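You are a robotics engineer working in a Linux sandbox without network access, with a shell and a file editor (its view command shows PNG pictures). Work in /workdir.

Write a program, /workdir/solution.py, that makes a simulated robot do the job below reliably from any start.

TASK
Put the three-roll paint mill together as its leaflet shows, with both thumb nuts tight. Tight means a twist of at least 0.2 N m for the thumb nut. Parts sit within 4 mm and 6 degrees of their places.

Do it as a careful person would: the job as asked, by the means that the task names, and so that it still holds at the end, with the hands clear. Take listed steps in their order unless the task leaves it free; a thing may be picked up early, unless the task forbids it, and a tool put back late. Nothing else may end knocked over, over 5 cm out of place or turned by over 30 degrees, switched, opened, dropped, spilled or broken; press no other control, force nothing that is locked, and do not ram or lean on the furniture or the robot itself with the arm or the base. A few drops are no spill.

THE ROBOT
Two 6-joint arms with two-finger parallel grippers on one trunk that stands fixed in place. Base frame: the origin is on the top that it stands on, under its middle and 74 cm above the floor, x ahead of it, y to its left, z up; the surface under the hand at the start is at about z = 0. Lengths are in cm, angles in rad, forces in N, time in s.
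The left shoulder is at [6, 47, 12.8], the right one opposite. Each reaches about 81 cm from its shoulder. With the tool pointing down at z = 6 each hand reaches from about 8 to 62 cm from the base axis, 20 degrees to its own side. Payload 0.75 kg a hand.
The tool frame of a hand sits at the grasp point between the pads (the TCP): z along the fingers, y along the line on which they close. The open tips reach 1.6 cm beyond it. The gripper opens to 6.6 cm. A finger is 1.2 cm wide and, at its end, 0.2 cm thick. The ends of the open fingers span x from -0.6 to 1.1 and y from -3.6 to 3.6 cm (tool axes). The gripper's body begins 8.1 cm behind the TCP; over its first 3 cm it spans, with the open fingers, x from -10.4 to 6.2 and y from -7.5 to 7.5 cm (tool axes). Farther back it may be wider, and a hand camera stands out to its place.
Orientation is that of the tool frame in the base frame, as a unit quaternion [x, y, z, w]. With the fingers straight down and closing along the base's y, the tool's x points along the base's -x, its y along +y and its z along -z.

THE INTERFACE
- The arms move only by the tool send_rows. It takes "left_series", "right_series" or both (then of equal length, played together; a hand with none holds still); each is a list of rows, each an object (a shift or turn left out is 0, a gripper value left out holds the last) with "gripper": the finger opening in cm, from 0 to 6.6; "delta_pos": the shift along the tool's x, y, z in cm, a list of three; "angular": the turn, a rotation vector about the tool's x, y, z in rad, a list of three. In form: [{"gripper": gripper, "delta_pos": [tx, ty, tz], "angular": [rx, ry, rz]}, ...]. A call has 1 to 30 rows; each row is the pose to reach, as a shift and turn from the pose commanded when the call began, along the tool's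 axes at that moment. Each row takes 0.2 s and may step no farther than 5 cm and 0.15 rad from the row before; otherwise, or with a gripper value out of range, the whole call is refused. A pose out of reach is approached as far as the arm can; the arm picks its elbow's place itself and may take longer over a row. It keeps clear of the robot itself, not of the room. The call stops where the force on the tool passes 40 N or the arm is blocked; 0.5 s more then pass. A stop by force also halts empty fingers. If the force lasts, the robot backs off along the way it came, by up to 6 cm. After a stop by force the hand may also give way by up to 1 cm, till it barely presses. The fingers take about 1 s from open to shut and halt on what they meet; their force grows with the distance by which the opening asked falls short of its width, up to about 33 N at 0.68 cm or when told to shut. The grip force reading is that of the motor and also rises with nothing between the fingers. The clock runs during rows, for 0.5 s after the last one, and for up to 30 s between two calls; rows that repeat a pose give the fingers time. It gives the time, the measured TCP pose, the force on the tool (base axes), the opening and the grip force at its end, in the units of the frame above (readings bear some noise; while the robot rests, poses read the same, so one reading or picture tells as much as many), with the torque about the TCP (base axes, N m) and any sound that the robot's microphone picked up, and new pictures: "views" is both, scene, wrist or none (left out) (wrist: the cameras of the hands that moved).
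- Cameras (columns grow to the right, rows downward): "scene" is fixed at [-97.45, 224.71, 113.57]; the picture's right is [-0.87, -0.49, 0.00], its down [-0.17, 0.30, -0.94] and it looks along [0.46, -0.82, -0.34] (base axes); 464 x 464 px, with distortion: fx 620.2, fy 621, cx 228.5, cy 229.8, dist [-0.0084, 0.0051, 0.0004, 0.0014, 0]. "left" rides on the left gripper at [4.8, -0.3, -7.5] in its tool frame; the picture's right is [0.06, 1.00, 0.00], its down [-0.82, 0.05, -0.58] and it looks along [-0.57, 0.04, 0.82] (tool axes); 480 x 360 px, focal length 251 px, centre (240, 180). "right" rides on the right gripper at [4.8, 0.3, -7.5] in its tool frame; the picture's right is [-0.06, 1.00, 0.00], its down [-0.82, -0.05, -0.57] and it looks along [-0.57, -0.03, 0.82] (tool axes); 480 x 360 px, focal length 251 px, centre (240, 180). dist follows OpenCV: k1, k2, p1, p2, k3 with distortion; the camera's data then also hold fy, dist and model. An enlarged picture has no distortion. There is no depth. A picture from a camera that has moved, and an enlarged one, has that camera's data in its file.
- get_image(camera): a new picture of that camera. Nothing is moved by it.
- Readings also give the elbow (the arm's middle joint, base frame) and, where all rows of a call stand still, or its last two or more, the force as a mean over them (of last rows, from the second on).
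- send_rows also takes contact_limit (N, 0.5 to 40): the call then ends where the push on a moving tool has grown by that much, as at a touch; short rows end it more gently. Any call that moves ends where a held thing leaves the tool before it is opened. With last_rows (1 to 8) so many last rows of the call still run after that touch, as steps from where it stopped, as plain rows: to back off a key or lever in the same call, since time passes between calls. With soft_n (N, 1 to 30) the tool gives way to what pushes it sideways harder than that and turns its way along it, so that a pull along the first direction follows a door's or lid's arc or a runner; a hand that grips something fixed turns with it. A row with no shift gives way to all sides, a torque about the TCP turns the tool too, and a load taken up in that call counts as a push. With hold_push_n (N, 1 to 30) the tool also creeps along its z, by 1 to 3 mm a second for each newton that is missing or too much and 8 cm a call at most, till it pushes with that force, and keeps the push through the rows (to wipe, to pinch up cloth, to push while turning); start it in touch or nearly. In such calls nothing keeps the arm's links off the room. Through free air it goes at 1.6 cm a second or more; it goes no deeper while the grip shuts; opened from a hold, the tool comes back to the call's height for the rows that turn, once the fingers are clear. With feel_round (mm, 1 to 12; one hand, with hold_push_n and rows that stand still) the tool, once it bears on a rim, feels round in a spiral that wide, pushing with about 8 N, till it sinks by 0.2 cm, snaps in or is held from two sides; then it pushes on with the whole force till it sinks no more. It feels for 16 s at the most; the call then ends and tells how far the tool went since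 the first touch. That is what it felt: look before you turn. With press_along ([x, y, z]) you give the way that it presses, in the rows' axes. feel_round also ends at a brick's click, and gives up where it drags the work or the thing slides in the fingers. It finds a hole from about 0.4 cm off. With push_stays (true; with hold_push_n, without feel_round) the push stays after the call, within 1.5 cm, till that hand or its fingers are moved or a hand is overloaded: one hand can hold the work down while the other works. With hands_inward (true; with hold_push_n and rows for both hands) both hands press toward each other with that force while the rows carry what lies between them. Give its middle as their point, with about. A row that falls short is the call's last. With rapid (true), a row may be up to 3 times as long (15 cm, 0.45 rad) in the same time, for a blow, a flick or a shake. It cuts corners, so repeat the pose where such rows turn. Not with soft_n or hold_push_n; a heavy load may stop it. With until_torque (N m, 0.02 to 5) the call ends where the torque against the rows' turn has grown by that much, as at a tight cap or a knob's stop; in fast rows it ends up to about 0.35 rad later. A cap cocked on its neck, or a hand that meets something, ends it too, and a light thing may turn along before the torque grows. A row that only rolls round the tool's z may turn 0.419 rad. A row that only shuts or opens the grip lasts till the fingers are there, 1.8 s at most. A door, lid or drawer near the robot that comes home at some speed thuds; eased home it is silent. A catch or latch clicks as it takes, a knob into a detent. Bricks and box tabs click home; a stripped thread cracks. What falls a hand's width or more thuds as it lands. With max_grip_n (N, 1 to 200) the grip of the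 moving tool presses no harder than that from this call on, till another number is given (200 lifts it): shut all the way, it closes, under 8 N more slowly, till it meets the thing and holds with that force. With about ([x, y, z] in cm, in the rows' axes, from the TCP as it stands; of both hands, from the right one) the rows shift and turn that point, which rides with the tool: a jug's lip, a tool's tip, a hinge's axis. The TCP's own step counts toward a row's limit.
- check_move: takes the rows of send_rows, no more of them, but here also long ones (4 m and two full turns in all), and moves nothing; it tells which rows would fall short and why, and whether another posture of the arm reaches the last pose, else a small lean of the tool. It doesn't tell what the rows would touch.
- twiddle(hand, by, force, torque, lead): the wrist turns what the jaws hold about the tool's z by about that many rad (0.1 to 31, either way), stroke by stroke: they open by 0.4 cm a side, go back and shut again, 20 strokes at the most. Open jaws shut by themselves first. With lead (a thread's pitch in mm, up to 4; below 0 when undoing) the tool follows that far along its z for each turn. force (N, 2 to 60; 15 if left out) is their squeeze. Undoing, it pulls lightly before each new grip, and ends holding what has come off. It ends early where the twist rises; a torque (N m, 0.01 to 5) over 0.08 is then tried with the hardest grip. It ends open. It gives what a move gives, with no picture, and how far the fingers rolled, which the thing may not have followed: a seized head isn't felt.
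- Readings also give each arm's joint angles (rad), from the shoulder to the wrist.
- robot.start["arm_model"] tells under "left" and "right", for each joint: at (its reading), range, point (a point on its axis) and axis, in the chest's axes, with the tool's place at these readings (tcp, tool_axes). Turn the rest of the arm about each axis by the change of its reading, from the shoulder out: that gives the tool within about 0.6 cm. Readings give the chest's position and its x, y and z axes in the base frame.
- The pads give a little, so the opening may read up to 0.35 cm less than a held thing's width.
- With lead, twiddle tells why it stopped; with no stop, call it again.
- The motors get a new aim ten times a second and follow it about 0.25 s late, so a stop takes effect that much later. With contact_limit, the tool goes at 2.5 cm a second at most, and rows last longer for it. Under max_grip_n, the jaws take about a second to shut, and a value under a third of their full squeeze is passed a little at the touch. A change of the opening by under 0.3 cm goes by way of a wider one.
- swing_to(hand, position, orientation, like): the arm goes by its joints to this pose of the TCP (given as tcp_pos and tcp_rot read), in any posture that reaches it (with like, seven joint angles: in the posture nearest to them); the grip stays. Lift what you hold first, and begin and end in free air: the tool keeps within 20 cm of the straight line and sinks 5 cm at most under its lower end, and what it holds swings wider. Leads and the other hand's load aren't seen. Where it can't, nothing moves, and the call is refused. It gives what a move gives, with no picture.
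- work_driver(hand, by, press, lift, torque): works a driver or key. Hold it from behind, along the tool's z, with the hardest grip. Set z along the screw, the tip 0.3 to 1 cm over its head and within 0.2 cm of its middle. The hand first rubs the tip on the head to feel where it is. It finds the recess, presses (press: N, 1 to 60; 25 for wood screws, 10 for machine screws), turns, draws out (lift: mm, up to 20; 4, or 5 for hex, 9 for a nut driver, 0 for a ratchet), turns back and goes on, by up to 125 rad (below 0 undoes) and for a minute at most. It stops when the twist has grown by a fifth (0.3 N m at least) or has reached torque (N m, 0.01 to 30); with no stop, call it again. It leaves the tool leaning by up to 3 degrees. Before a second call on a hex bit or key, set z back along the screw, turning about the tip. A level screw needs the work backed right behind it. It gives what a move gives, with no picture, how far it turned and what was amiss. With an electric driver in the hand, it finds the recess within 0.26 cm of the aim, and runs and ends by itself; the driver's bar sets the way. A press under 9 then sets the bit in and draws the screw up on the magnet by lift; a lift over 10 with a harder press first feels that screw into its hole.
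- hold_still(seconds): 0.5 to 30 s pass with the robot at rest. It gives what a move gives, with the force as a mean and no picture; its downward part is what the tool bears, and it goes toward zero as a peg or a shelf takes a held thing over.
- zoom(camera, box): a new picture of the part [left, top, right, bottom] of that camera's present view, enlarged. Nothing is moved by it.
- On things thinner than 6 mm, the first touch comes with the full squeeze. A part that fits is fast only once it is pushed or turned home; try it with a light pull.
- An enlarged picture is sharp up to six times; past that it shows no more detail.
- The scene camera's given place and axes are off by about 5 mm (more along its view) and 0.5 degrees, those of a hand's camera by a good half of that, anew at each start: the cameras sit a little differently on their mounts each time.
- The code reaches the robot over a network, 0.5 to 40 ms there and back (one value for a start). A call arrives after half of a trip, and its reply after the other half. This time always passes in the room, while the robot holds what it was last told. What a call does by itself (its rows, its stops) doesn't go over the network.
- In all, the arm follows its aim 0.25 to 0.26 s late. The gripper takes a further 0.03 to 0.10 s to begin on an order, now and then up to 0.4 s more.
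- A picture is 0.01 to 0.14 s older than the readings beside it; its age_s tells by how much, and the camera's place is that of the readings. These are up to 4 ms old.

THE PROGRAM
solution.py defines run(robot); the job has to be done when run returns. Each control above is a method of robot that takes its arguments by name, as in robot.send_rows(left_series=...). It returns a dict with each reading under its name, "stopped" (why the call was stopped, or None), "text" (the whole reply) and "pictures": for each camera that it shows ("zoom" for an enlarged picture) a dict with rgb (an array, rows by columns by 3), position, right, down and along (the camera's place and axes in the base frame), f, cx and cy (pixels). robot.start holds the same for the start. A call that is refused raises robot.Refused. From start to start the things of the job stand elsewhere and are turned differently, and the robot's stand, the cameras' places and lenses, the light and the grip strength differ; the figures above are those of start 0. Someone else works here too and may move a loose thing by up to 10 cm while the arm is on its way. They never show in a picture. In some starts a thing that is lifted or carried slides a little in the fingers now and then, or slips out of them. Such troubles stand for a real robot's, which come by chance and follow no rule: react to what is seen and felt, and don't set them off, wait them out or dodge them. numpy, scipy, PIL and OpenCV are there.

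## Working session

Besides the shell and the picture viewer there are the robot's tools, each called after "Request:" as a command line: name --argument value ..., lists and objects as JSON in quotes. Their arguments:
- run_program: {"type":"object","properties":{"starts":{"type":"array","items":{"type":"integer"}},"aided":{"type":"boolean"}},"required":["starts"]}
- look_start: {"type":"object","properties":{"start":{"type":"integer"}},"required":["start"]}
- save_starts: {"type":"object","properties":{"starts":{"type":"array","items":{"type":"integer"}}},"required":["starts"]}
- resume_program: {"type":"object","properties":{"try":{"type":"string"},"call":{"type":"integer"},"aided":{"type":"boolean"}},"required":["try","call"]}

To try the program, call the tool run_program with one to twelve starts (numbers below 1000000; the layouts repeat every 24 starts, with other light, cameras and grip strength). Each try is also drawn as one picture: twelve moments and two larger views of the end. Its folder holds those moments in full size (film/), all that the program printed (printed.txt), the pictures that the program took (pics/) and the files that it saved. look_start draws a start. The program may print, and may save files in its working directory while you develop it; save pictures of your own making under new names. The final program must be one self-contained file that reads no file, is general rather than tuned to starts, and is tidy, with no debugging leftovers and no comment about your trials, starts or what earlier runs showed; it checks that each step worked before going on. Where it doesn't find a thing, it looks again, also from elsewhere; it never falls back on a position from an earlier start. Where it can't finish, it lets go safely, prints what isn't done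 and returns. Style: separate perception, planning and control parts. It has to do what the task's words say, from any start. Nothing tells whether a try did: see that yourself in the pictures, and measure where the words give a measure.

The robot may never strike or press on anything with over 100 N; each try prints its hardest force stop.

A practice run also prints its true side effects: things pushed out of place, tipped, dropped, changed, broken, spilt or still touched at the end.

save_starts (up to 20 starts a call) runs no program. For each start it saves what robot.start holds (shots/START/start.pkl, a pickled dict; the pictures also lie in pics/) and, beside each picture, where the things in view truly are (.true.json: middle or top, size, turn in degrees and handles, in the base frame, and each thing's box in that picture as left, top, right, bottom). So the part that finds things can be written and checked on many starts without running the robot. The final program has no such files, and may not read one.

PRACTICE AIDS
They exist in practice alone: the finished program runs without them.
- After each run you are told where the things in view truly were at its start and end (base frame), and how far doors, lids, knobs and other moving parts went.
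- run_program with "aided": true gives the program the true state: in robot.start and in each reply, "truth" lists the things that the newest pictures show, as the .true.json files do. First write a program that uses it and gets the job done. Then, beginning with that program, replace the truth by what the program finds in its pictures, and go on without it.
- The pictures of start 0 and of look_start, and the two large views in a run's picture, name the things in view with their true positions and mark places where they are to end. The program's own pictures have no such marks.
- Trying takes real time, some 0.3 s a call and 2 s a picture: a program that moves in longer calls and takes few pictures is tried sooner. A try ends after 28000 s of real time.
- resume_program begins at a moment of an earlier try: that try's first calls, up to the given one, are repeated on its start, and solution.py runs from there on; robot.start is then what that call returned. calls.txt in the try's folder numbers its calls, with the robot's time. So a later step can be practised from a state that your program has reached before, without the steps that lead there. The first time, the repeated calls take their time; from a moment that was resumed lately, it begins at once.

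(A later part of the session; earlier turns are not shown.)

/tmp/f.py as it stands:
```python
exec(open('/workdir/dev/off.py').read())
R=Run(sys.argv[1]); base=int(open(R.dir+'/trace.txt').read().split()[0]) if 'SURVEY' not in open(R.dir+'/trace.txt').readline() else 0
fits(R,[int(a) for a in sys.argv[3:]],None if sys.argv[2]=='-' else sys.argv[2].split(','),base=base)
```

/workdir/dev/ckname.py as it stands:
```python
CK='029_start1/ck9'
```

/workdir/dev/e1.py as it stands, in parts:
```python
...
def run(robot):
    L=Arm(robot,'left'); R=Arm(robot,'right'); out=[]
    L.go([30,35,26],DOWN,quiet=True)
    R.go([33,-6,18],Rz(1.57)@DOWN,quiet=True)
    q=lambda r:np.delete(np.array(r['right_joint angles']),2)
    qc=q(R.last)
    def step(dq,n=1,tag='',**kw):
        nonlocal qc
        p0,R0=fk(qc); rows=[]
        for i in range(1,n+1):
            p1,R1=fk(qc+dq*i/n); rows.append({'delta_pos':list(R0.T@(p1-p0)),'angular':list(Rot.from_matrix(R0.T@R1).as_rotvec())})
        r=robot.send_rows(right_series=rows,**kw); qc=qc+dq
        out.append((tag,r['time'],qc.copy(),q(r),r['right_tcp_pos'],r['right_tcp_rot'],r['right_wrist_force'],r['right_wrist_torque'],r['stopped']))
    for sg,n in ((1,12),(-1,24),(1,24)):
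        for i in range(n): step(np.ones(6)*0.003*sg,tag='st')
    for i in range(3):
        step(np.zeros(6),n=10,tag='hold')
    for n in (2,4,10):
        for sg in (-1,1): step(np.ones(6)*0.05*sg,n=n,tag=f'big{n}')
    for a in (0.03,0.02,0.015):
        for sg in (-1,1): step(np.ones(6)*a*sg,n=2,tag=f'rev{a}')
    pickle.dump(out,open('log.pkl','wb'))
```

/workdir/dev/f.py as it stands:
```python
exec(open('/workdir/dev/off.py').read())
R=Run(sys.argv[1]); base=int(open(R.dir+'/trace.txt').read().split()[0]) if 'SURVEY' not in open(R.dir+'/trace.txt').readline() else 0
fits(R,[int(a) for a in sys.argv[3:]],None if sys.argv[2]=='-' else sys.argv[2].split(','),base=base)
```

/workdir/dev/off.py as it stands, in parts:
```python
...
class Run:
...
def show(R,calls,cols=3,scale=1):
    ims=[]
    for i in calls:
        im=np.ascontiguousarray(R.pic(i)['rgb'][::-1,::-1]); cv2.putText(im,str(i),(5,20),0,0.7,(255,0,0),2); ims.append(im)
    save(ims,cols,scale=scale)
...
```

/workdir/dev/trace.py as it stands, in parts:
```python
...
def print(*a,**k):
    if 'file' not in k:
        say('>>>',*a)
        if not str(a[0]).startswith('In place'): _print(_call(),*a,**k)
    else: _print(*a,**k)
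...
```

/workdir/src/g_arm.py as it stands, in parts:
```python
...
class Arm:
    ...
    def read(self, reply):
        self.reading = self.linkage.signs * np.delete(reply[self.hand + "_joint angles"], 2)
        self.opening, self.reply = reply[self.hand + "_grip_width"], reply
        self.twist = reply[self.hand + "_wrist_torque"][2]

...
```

```bash
cd /workdir; sed -n '/CHECKPOINT 5/,/Traceback\|~~/p' runs/031_start0/trace.txt | cut -c1-150 | head -20; echo ------; sed -n 1,48p runs/031_start2/trace.txt | cut -c1-150; echo -----;  sed -n '/CHECKPOINT 8/,/In place/p' runs/031_start5/trace.txt | cut -c1-150 | head -14; echo ----; sed -n '/CHECKPOINT 8/,/In place/p' runs/031_start9/trace.txt | cut -c1-150 | head -14
```

```text
333 CHECKPOINT 5 call 333
339   refind thumb nut True m0.83 [49.48 -3.47  0.76] y-90 moved 0.1 true [49.7, -2.7, 0.8] y137 t0
339 TAKE thumb nut left slant 20 at [ 0.1  -0.18  0.44] open 4.5600000000000005 cost 0.7 out [[0.0, 1.5, 0.3], [0.0, 1.5, 5.0]]
344    measure s0.75 n124 d[ 0.12  0.03 -0.01] [-0.   0.1 -0. ] a1.00 [49.6  -3.44  0.75] y-90 true [49.7, -2.7, 0.8] y137 t0
347    measure s0.73 n129 d[-0.06 -0.1  -0.07] [ 0.  0. -0.] a1.00 [49.55 -3.54  0.67] y-90 true [49.7, -2.7, 0.8] y137 t0
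360    held s0.92 n50 d[ 0.08 -0.16 -0.15] [-0.3 -0.2  0. ] w 2.27 [49.43 -1.97  4.9 ] y-90 true [49.5, -1.1, 5.1] y144 t0
360  SET DOWN [8. 8. 0.]
360 >>> Trouble: there is no free way for the left arm
361  SET DOWN [8. 8. 0.]
361 >>>      ~~~~^^^^^^^
------
67 SURVEY [('crank', [35.0, -43.0, 5.0]), ('two-g', [19.0, 7.0, 2.0]), ('brass', [51.0, 14.0, 2.0]), ('black', [18.0, -8.0, 2.0]), ('apron', [11.0, -2
67 CHECKPOINT 0 call 67
67 CHECKPOINT 0 call 67
74   refind two-gear roll True m0.68 [19.    6.57  2.31] y96 moved 0.2 true [18.5, 6.6, 2.3] y95 t3
74 TAKE two-gear roll right slant 3 at [ 0.   0.4 -0.7] open 6.0 cost 0.0 out [[0.0, 0.0, 5.0]]
80    measure s0.70 n370 d[-0.17 -0.14 -0.12] [ 1.1 -0.   0.3] a0.54 [19.16  6.72  2.18] y96 true [18.5, 6.6, 2.3] y95 t3
86    measure s0.73 n373 d[-0.07  0.1   0.04] [-0.4 -0.  -0.1] a0.27 [19.24  6.64  2.23] y96 true [18.5, 6.6, 2.3] y95 t3
95    held s0.60 n149 d[-0.03  0.29 -0.17] [ 0.2 -0.  -0. ] w 3.94 [19.19  6.08  5.83] y96 true [18.5, 6.2, 6.0] y95 t5
95  SEAT short 0.0
99    held s0.64 n144 d[ 0.   -0.06 -0.21] [-2.2 -0.   0.1] w 3.94 [ 34.17 -14.12  21.04] y-88 true [33.2, -14.3, 20.9] y-90 t5
99    frame True s0.70 n159 d[-0.06  0.    0.11] [0.1 0.  0.1]
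103    held s0.64 n143 d[ 0.   -0.03  0.  ] [ 0.2 -0.   0. ] w 3.94 [ 34.29 -13.88  12.83] y-88 true [33.3, -13.9, 12.9] y-90 t6
103    frame True s0.95 n191 d[ 0.06 -0.04 -0.06] [-0.   0.1 -0.1]
105     push [0.   0.   4.88] -> [0.12 0.08 5.07] [1.7, 0.0, -1.0]
106     push [0.   0.   4.17] -> [0.09 0.12 4.53] [-1.5, -2.4, 1.4]
107     push [0.   0.   3.63] -> [0.02 0.16 4.21] [1.9, 2.6, 8.4]
108     push [0.   0.   3.31] -> [0.05 0.2  4.23] [-2.9, -2.5, 8.8]
110     rub [-0.05 -0.2   3.23] -> [ 0.01 -0.3   3.27] [1.7, 0.5, -6.0]
111     push [ 0.01 -0.3   2.37] -> [ 0.11 -0.23  2.6 ] [0.6, -1.6, 0.1]
112     push [ 0.01 -0.3   1.7 ] -> [ 0.04 -0.17  2.18] [-0.9, -0.7, 3.4]
113     push [ 0.01 -0.3   1.28] -> [ 0.07 -0.14  1.83] [-2.4, -1.2, 5.1]
114     push [ 0.01 -0.3   0.93] -> [ 0.07 -0.12  1.36] [-1.0, 2.0, 2.0]
115     push [ 0.01 -0.3   0.46] -> [ 0.09 -0.1   0.97] [-0.3, 0.9, 7.9]
116     push [ 0.01 -0.3   0.07] -> [ 0.09 -0.1   0.97] [-3.1, -0.6, 12.1]
118     rub [-0.07 -0.51 -0.03] -> [ 0.1  -0.17  0.97] [1.5, 2.6, -0.4]
119    held s0.84 n146 d[ 0.01 -0.01  0.  ] [ 5.8 -0.  -0. ] w 3.94 [ 34.44 -13.9    8.12] y-88 true [33.4, -14.0, 8.1] y-90 t10
119    misfit left 0.96 across 0.20 angle 7.0
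122    held s0.63 n154 d[-0.   -0.01  0.01] [ 0.2  0.  -0. ] w 3.94 [ 34.34 -13.87  13.08] y-88 true [33.4, -14.0, 13.1] y-90 t9
122    frame True s0.95 n181 d[ 0.01  0.02 -0.01] [ 0.  0. -0.]
124     push [0.   0.   4.96] -> [0.21 0.1  5.06] [0.6, 1.5, -1.2]
125     push [0.   0.   4.16] -> [0.06 0.21 4.5 ] [1.0, 0.1, -1.1]
126     push [0.  0.  3.6] -> [0.05 0.2  4.23] [-1.3, 0.9, 6.7]
127     push [0.   0.   3.33] -> [0.04 0.18 4.23] [0.9, 2.3, 10.0]
129     rub [-0.04 -0.18  3.23] -> [0.09 0.05 4.22] [2.8, 3.9, 1.5]
131     rub [-0.13 -0.24  3.12] -> [-0.1  -0.19  3.37] [2.5, 1.3, -4.9]
132     push [-0.1  -0.19  2.47] -> [ 0.06 -0.05  2.77] [0.0, 0.2, -0.8]
133     push [-0.1  -0.19  1.87] -> [ 0.08 -0.1   2.16] [0.1, 0.3, -1.2]
134     push [-0.1  -0.19  1.26] -> [ 0.06 -0.12  1.61] [-0.4, -1.7, -0.5]
135     push [-0.1  -0.19  0.71] -> [ 0.01 -0.11  1.18] [1.0, -1.4, 3.8]
136     push [-0.1  -0.19  0.28] -> [ 0.03 -0.15  0.98] [-0.5, -2.0, 8.6]
138     rub [-0.23 -0.24 -0.02] -> [ 0.02 -0.16  0.94] [1.4, 0.2, 2.5]
139    held s0.84 n161 d[ 0.   -0.01  0.02] [ 6.3 -0.   0. ] w 3.94 [ 34.35 -13.9    8.11] y-88 true [33.4, -14.0, 8.1] y-90 t10
139    misfit left 0.95 across 0.16 angle 6.9
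144    frame True s0.74 n481 d[-0.03  0.03  0.01] [ 0.1 -0.   0.1]
146    measure s0.59 n377 d[0.   0.09 0.87] [ 3.2 -0.1 -0.6] a0.70 [ 34.31 -13.67   8.03] y-89 true [33.4, -14.0, 8.1] y-90 t10
146    misfit left 0.87 across 0.09 angle 3.2
148    frame True s0.67 n488 d[ 0.05 -0.06  0.05] [-0.1 -0.  -0. ]
150    measure s0.45 n396 d[0.03 0.38 0.8 ] [-0.9 -0.1  0.4] a0.51 [ 34.34 -13.37   7.96] y-88 true [33.4, -14.0, 8.1] y-90 t10
-----
600 CHECKPOINT 8 call 600
607   refind apron chute True m0.53 [ 34.48 -40.88   1.36] y-120 moved 0.5 true [34.0, -40.9, 0.9] y-120 t0
607 TAKE apron chute right slant 1 at [-3.8  -4.36  0.2 ] open 2.2800000000000002 cost 0.0 out [[0.0, 0.0, 5.0]]
610    measure s0.66 n945 d[ 0.32 -0.06 -0.03] [-0.7  0.7  0.1] a0.76 [ 34.73 -41.09   1.33] y-120 true [34.0, -40.9, 0.9] y-120 t0
614    measure s0.65 n945 d[ 0.01 -0.01 -0.07] [ 0.1 -0.3 -0.1] a0.71 [ 34.73 -41.11   1.26] y-120 true [34.0, -40.9, 0.9] y-120 t0
622    held s0.66 n269 d[-0.13 -0.26 -0.3 ] [ 1.4 -1.9 -0.2] w 0.23 [ 34.15 -41.45   5.87] y-120 true [33.6, -41.3, 5.8] y-120 t1
622  SEAT short 0.0
626    held s0.70 n271 d[-0.03  0.03 -0.09] [0.2 0.2 0.1] w 0.23 [24.02 -4.02 15.31] y-88 true [23.7, -3.8, 15.4] y-90 t30
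626    frame True s0.79 n77 d[ 0.09 -0.22 -0.37] [-0.3  0.2 -0.2]
630    held s0.74 n268 d[-0.01 -0.02  0.05] [ 0.4 -0.3  0.1] w 0.23 [23.63 -3.86  8.05] y-89 true [23.4, -3.7, 7.8] y-91 t29
630    frame True s0.64 n126 d[ 0.08 -0.06  0.  ] [ 0.1  0.1 -0.1]
633     push [0.   0.   2.39] -> [-0.09  0.23  2.76] [-0.5, 0.1, 4.2]
634     push [0.   0.   1.86] -> [-0.05  0.38  2.34] [-0.9, 0.8, 5.5]
635     push [0.   0.   1.44] -> [0.09 0.38 1.87] [-2.0, -3.3, 4.8]
----
612 CHECKPOINT 8 call 612
619   refind apron chute True m0.60 [ 21.1  -42.46   1.15] y155 moved 0.5 true [21.5, -42.5, 0.9] y156 t0
619 TAKE apron chute right slant 2 at [-3.8  -4.36  0.2 ] open 2.2800000000000002 cost 0.0 out [[0.0, 0.0, 11.0]]
622    measure s0.75 n604 d[-0.09 -0.04 -0.36] [ 1.2 -1.1 -0.2] a0.97 [ 21.1  -42.35   0.79] y155 true [21.5, -42.5, 0.9] y156 t0
628    measure s0.75 n611 d[-0.01  0.   -0.01] [ 0.2 -0.1 -0. ] a0.98 [ 21.11 -42.34   0.78] y155 true [21.5, -42.5, 0.9] y156 t0
635 >>> Trouble: the fingers met something on their way to the apron chute
649   refind apron chute True m0.60 [ 21.13 -42.47   0.96] y155 moved 0.2 true [21.5, -42.5, 0.9] y156 t0
649 TAKE apron chute right slant 0 at [-3.8  -4.36  0.2 ] open 2.2800000000000002 cost 0.0 out [[0.0, 0.0, 5.0]]
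652    measure s0.74 n612 d[-0.12 -0.09 -0.17] [ 0.   0.3 -0.2] a0.97 [ 21.1  -42.32   0.79] y155 true [21.5, -42.5, 0.9] y156 t0
658    measure s0.73 n615 d[-0.02  0.02  0.  ] [ 0.1 -0.   0. ] a0.98 [ 21.12 -42.31   0.79] y155 true [21.5, -42.5, 0.9] y156 t0
665 >>> Trouble: the fingers met something on their way to the apron chute
679   refind apron chute True m0.59 [ 21.17 -42.46   0.99] y155 moved 0.3 true [21.5, -42.5, 0.9] y156 t0
679 TAKE apron chute right slant 0 at [-3.8  -4.36  0.2 ] open 2.2800000000000002 cost 0.0 out [[0.0, 0.0, 5.0]]
682    measure s0.75 n615 d[-0.04 -0.11 -0.22] [-0.   0.  -0.1] a0.98 [ 21.09 -42.37   0.77] y155 true [21.5, -42.5, 0.9] y156 t0
```

```bash
cd /workdir; python3 dev/f.py 031_start2 - $(grep -E "measure|held" runs/031_start2/trace.txt | awk '$1>100 && $1<160 {print $1}' | tail -4) ; cp /tmp/m0.png /tmp/m1.png
```

```text
(no output)
```

View /tmp/m1.png

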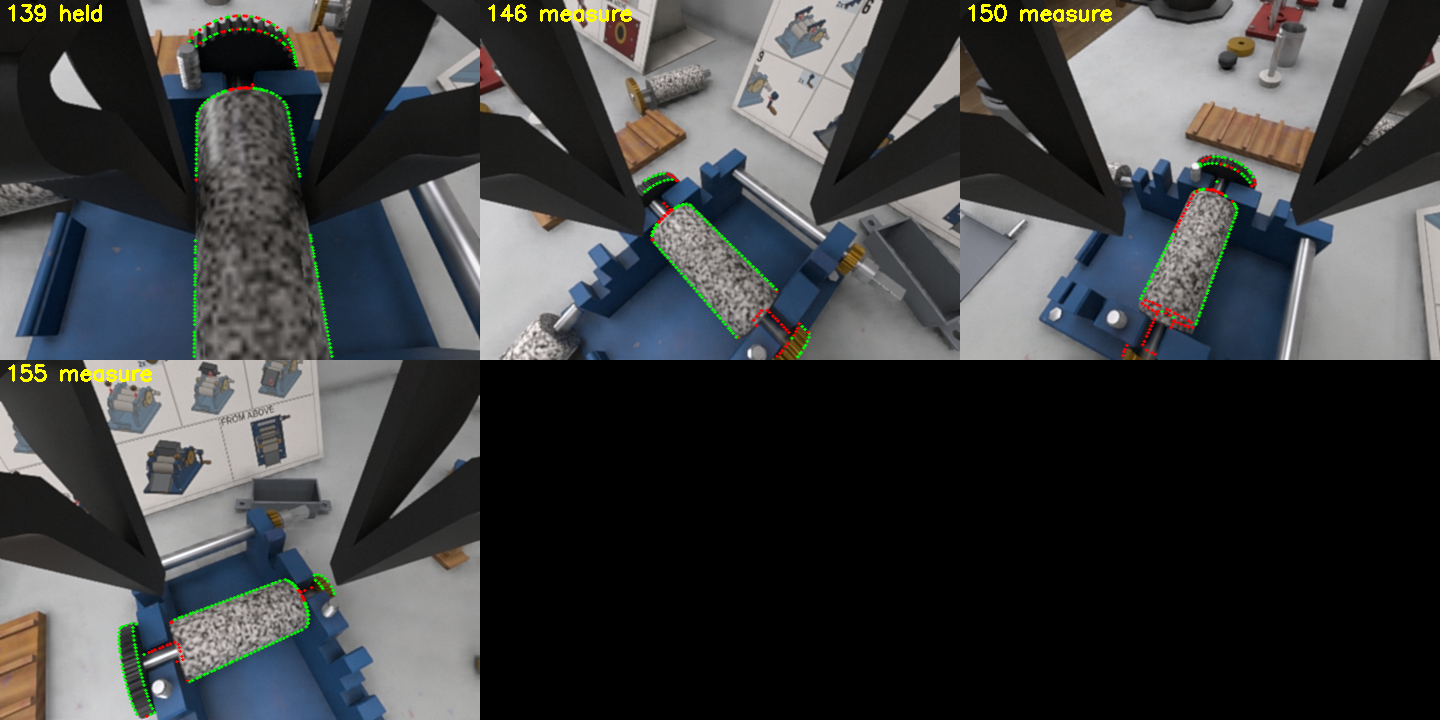

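```bash
cd /workdir; sed -n '/CHECKPOINT 8/,/In place/p' runs/031_start5/trace.txt | cut -c1-150 | sed -n '15,60p'; cat > /tmp/t1.py <<'E'
exec(open('/workdir/dev/off.py').read())
R=Run('031_start9')
for i in range(626,640):
    n,kw,r=R.log[i]
    if n=='send_rows': print(i,len(kw['right_series']),np.array(kw['right_series'][-1].get('delta_pos',0)),r['right_tcp_pos'],r['right_wrist_force'],r['right_grip_width'],r['stopped'])
show(R,[max(i for i,c in R.index if i<=k) for k in (621,627,648)])
E
python3 /tmp/t1.py
```

```text
636     push [0.   0.   0.97] -> [-0.03  0.39  1.39] [-2.1, -0.4, 4.9]
637     push [0.   0.   0.49] -> [-0.02  0.42  0.9 ] [-2.8, -2.7, 3.6]
638     push [ 0.  0. -0.] -> [-0.05  0.47  0.44] [-2.5, -1.8, 5.7]
639     push [ 0.    0.   -0.46] -> [-0.05  0.51  0.1 ] [-2.8, -0.1, 9.1]
639 >>> Trouble: the fingers read 0.4 cm, which is not the apron chute
649   refind apron chute True m0.40 [23.01 -3.16  5.12] y-87 moved 0.9 true [22.7, -3.3, 5.6] y-81 t38
649 TAKE apron chute left slant 8 at [-4.05  4.36  0.27] open 2.2800000000000002 cost 0.0 out [[0.0, 0.0, 5.0]]
655    measure s0.67 n678 d[0.24 0.18 0.45] [ 3.5 -1.5 -0.6] a0.32 [22.95 -3.05  5.65] y-88 true [22.7, -3.3, 5.6] y-81 t38
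661    measure s0.68 n729 d[ 0.02 -0.02 -0.03] [-0.5 -0.6  0.1] a0.49 [22.98 -3.06  5.63] y-88 true [22.7, -3.3, 5.6] y-81 t38
669    held s0.69 n174 d[-0.07  0.   -0.17] [-0.2 -0.9  0.3] w 0.23 [22.91 -3.16  9.99] y-88 true [22.7, -3.4, 10.0] y-80 t38
669  SEAT short 0.0
671    held s0.88 n169 d[ 0.03 -0.   -0.03] [-0.1  0.7 -0.1] w 0.23 [23.93 -3.93 16.41] y-89 true [23.6, -4.2, 16.5] y-90 t29
671    frame True s0.78 n100 d[ 0.09  0.08 -0.06] [ 0.2 -0.1 -0. ]
673    held s0.69 n197 d[ 0.01 -0.   -0.02] [-0.1  0.3 -0.1] w 0.23 [23.77 -3.83  8.2 ] y-90 true [23.5, -4.0, 8.2] y-90 t30
673    frame True s0.73 n67 d[ 0.03 -0.02 -0.01] [-0. -0. -0.]
675     push [0.   0.   2.36] -> [0.01 0.03 2.45] [1.4, -1.4, 1.0]
676     push [0.   0.   1.55] -> [-0.1   0.04  1.66] [0.3, 0.8, 1.5]
677     push [0.   0.   0.76] -> [0.   0.05 0.88] [0.4, -1.2, 2.1]
678     push [ 0.    0.   -0.02] -> [-0.   -0.04  0.11] [0.7, -0.7, 2.0]
679     push [ 0.    0.   -0.79] -> [ 0.01 -0.18  0.11] [0.0, -0.8, 14.0]
681     rub [-0.01  0.18 -0.89] -> [-0.01 -0.3   0.11] [4.7, -8.4, 4.3]
682    held s0.64 n178 d[-0.22  0.    0.08] [ 0.  -0.6 -0.3] w 0.23 [23.51 -4.13  4.93] y-89 true [23.4, -4.3, 4.9] y-90 t31
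682    misfit left 0.14 across 0.38 angle 1.4
689    frame True s0.71 n147 d[-0.09  0.02  0.01] [ 0.1 -0.1 -0.1]
691    measure s0.75 n645 d[ 0.   -0.08  0.04] [-0.3 -1.   0. ] a0.90 [23.7  -3.88  4.83] y-89 true [23.4, -4.1, 4.9] y-90 t30
691    misfit left 0.04 across 0.08 angle 1.0
691 >>> In place: apron chute
626 4 [0.25 1.08 3.53] [19.01, -40.02, 9.19] [0.6, -0.8, 2.7] 6.59 None
629 4 [0.22 1.09 3.55] [18.98, -40.0, 9.17] [3.0, 0.1, 2.0] 2.28 None
630 4 [0.18 1.06 3.53] [18.58, -39.77, 7.27] [1.3, 0.2, 3.4] 2.28 None
631 3 [0.17 0.49 1.68] [18.57, -39.77, 7.25] [0.3, -0.3, 2.4] 2.28 None
632 3 [0.18 0.49 1.66] [18.56, -39.78, 7.24] [2.0, -1.3, 3.2] 2.28 None
633 7 [0.2  0.61 3.35] [18.55, -39.78, 7.23] [0.7, -1.7, 2.7] 2.28 None
634 7 [0.2  0.61 3.35] [18.54, -39.79, 7.22] [1.0, -0.5, 2.0] 2.28 None
635 7 [0.21 0.6  3.35] [18.51, -39.81, 7.23] [0.3, -1.6, 2.3] 2.28 NoneTraceback (most recent call last):
  File "/tmp/t1.py", line 5, in <module>
    if n=='send_rows': print(i,len(kw['right_series']),np.array(kw['right_series'][-1].get('delta_pos',0)),r['right_tcp_pos'],r['right_wrist_force'],r['right_grip_width'],r['stopped'])
                                   ~~^^^^^^^^^^^^^^^^
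KeyError: 'right_series'
```

View /tmp/m0.png

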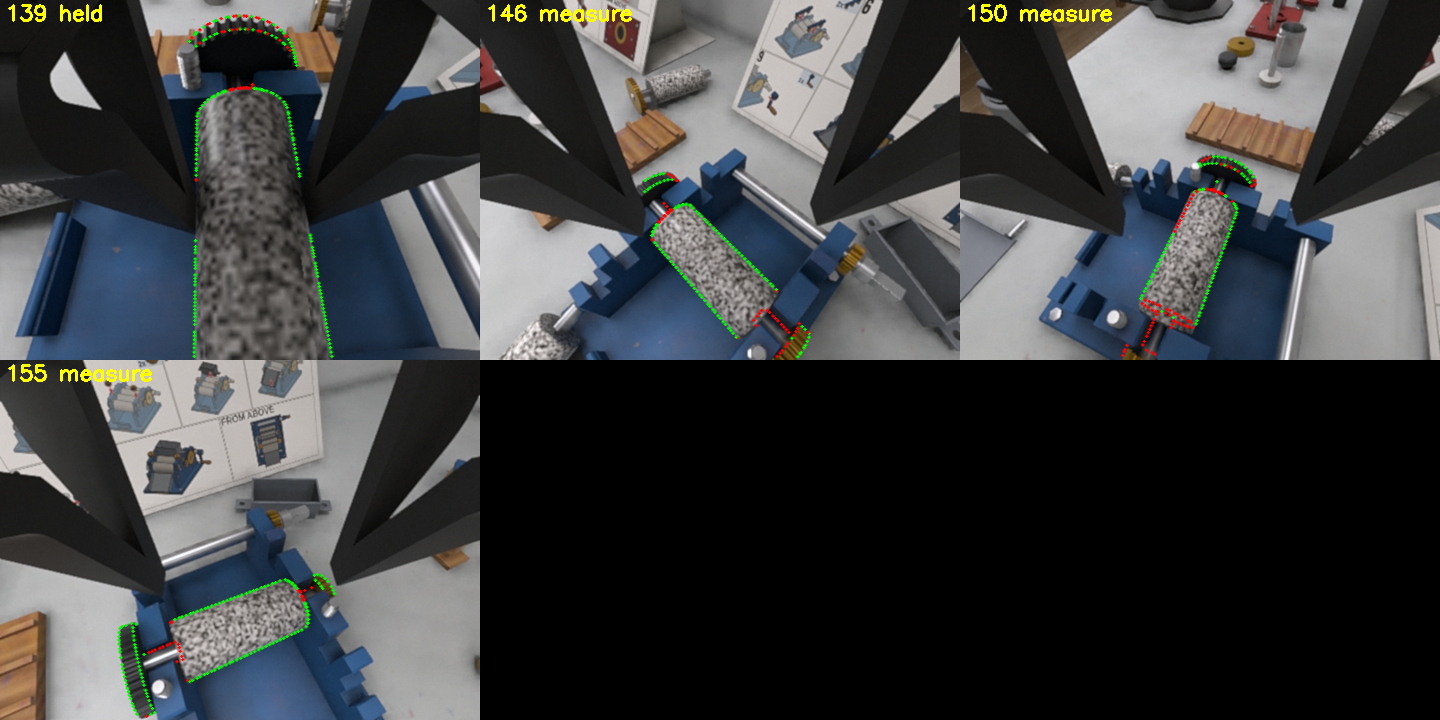

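```bash
cd /workdir; cat > /tmp/t1.py <<'E'
exec(open('/workdir/dev/off.py').read())
R=Run('031_start9')
for i in (620,623,635): print(i,R.log[i][2]['text'][:520],R.log[i][2]['right_joint angles'],'\n')
import re,collections
for name in ['027_start1','029_start1','031_start0','031_start2','031_start5','031_start9']:
    R=Run(name); C=collections.Counter()
    for i,(n,kw,r) in enumerate(R.log):
        if n=='send_rows':
            t=re.sub(r'[-\d.]+','#',r['text'].split('\n')[0])[:150]; C[t]+=1
    print(name,C.most_common(6))
E
python3 /tmp/t1.py
```

```text
620 time: 1094.0
left_tcp_pos: [33.78, 47.41, 31.83]
left_tcp_rot: [-0.005, 1.0, -0.013, 0.013]
left_wrist_force: [0.2, -0.7, 0.1]
left_wrist_torque: [0.01, 0.0, 0.04]
left_grip_width: 6.59
left_gripper_force: 0.1
left_joint angles: [-0.033, -0.244, 0.0, 1.529, 0.028, 1.833, -0.016]
left_elbow: [4.49, 47.01, 43.39]
right_tcp_pos: [19.05, -40.05, 9.3]
right_tcp_rot: [-0.575, 0.818, -0.005, 0.035]
right_wrist_force: [2.8, 0.8, 1.3]
right_wrist_torque: [0.05, 0.04, 0.06]
right_grip_width: 6.59
right_gripper_force: 0.1
rig [0.492, -0.7, 0.0, 2.623, -0.002, 1.148, -0.733] 

623 time: 1094.8
left_tcp_pos: [33.78, 47.41, 31.83]
left_tcp_rot: [-0.005, 1.0, -0.013, 0.013]
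left_wrist_force: [-0.4, 0.0, -0.3]
left_wrist_torque: [0.0, 0.01, 0.01]
left_grip_width: 6.59
left_gripper_force: 0.1
left_joint angles: [-0.033, -0.244, 0.0, 1.529, 0.028, 1.833, -0.016]
left_elbow: [4.49, 47.01, 43.39]
right_tcp_pos: [19.01, -40.04, 9.26]
right_tcp_rot: [-0.574, 0.818, -0.005, 0.034]
right_wrist_force: [2.1, -1.2, 2.7]
right_wrist_torque: [0.05, 0.02, 0.04]
right_grip_width: 6.59
right_gripper_force: 0.1
 [0.494, -0.7, 0.0, 2.625, -0.002, 1.148, -0.731] 

635 time: 1102.8
left_tcp_pos: [33.78, 47.41, 31.83]
left_tcp_rot: [-0.005, 1.0, -0.013, 0.013]
left_wrist_force: [-0.1, 1.2, 0.1]
left_wrist_torque: [-0.02, -0.01, -0.01]
left_grip_width: 6.59
left_gripper_force: 0.0
left_joint angles: [-0.033, -0.244, 0.0, 1.529, 0.028, 1.833, -0.016]
left_elbow: [4.49, 47.01, 43.39]
right_tcp_pos: [18.51, -39.81, 7.23]
right_tcp_rot: [-0.574, 0.819, -0.008, 0.027]
right_wrist_force: [0.3, -1.6, 2.3]
right_wrist_torque: [0.01, 0.05, 0.08]
right_grip_width: 2.28
right_gripper_force: 0 [0.539, -0.66, 0.0, 2.679, -0.014, 1.068, -0.679] 

027_start1 [('time: #', 958)]
029_start1 [('time: #', 607)]
031_start0 [('time: #', 246)]
031_start2 [('time: #', 179)]
031_start5 [('time: #', 556)]
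031_start9 [('time: #', 528)]
```

```bash
cd /workdir; cat > /tmp/t1.py <<'E'
exec(open('/workdir/dev/off.py').read())
import re,collections
for name in ['027_start1','029_start1','031_start0','031_start2','031_start5','031_start9']:
    R=Run(name); C=collections.defaultdict(list)
    for i,(n,kw,r) in enumerate(R.log):
        if n=='send_rows':
            for l in r['text'].split('\n'):
                if not re.match(r'(time|left_|right_|chest|truth)',l): C[re.sub(r'[-\d.]+','#',l)[:230]].append(i)
    print(name)
    for k,v in C.items(): print('   ',len(v),v[:8],k)
R=Run('031_start9'); print(R.log[635][2]['text'][-420:]); print(R.log[635][2].keys())
E
python3 /tmp/t1.py 2>&1 | cut -c1-420 | head -50
```

```text
027_start1
    315 [3, 4, 23, 25, 27, 29, 30, 32] left joints allow a turn about the tool's z of: [#, #]
    643 [5, 7, 9, 11, 12, 14, 15, 17] right joints allow a turn about the tool's z of: [#, #]
    6 [725, 840, 964, 1081, 1193, 1314] right hand out of reach, approached as far as the arm can: row # (row #: the arm would meet the robot's body; short by # cm and # rad)
029_start1
    402 [1, 4, 7, 8, 119, 122, 125, 126] right joints allow a turn about the tool's z of: [#, #]
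    205 [9, 10, 13, 14, 15, 16, 19, 20] left joints allow a turn about the tool's z of: [#, #]
    1 [104] stopped in row # (left hand): the torque grew by the amount asked; the commanded pose is now the measured one
    1 [216] stopped in row # (right hand): the torque grew by the amount asked; the commanded pose is now the measured one
031_start0
    121 [3, 21, 23, 25, 27, 28, 30, 31] left joints allow a turn about the tool's z of: [#, #]
    125 [4, 6, 8, 10, 11, 13, 14, 16] right joints allow a turn about the tool's z of: [#, #]
031_start2
    21 [3, 21, 22, 24, 26, 28, 29, 31] left joints allow a turn about the tool's z of: [#, #]
    158 [4, 6, 8, 10, 11, 13, 14, 16] right joints allow a turn about the tool's z of: [#, #]
031_start5
    129 [3, 22, 24, 26, 28, 29, 31, 32] left joints allow a turn about the tool's z of: [#, #]
    427 [4, 6, 8, 10, 11, 13, 14, 16] right joints allow a turn about the tool's z of: [#, #]
    2 [427, 538] stopped in row # (right hand): the torque grew by the amount asked; the commanded pose is now the measured one
031_start9
    321 [3, 5, 7, 9, 10, 12, 13, 15] right joints allow a turn about the tool's z of: [#, #]
    207 [21, 23, 25, 27, 28, 30, 31, 33] left joints allow a turn about the tool's z of: [#, #]
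    1 [436] stopped in row # (left hand): the torque grew by the amount asked; the commanded pose is now the measured one
    1 [555] stopped in row # (right hand): the torque grew by the amount asked; the commanded pose is now the measured one
    35 [620, 623, 624, 625, 626, 629, 630, 631] right hand out of reach, approached as far as the arm can: row # (row #: the arm would meet the robot's body; short by # cm and # rad)
    3 [701, 702, 703] the right upper arm leant on something, up to # N
er_force: 0.0
right_joint angles: [0.539, -0.66, 0.0, 2.679, -0.014, 1.068, -0.679]
right_elbow: [-5.72, -54.01, 40.21]
right hand out of reach, approached as far as the arm can: row 1 (row 1: the arm would meet the robot's body; short by 0.6 cm and 0.0 rad)
right joints allow a turn about the tool's z of: [1.396, 0.0]
chest position: [-0.01, 0.0, 12.81]
chest axes: [[1.0, 0.0, 0.0], [0.0, 1.0, 0.0], [0.0, 0.0, 1.0]]
dict_keys(['stopped', 'text', 'time', 'left_tcp_pos', 'left_tcp_rot', 'left_wrist_force', 'left_wrist_torque', 'left_grip_width', 'left_gripper_force', 'left_joint angles', 'left_elbow', 'right_tcp_pos', 'right_tcp_rot', 'right_wrist_force', 'right_wrist_torque', 'right_grip_width', 'right_gripper_force', 'right_joint angles', 'right_elbow', 'right hand out of reach, approached as far as the arm can', "right joints a
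```

```bash
cd /workdir; ls; wc -l src/*.py; nproc
```

```text
dev
pics
runs
shots
solution.py
src
start0
   126 src/a_head.py
   155 src/b_solids.py
   112 src/c_models.py
    79 src/c_parts.py
   240 src/d_vision.py
   272 src/da_search.py
   106 src/e_kinematics.py
   130 src/f_planning.py
   177 src/fa_grasps.py
   123 src/g_arm.py
   153 src/h_eyes.py
   270 src/i_hands.py
    94 src/j_job.py
  2037 total
2
```

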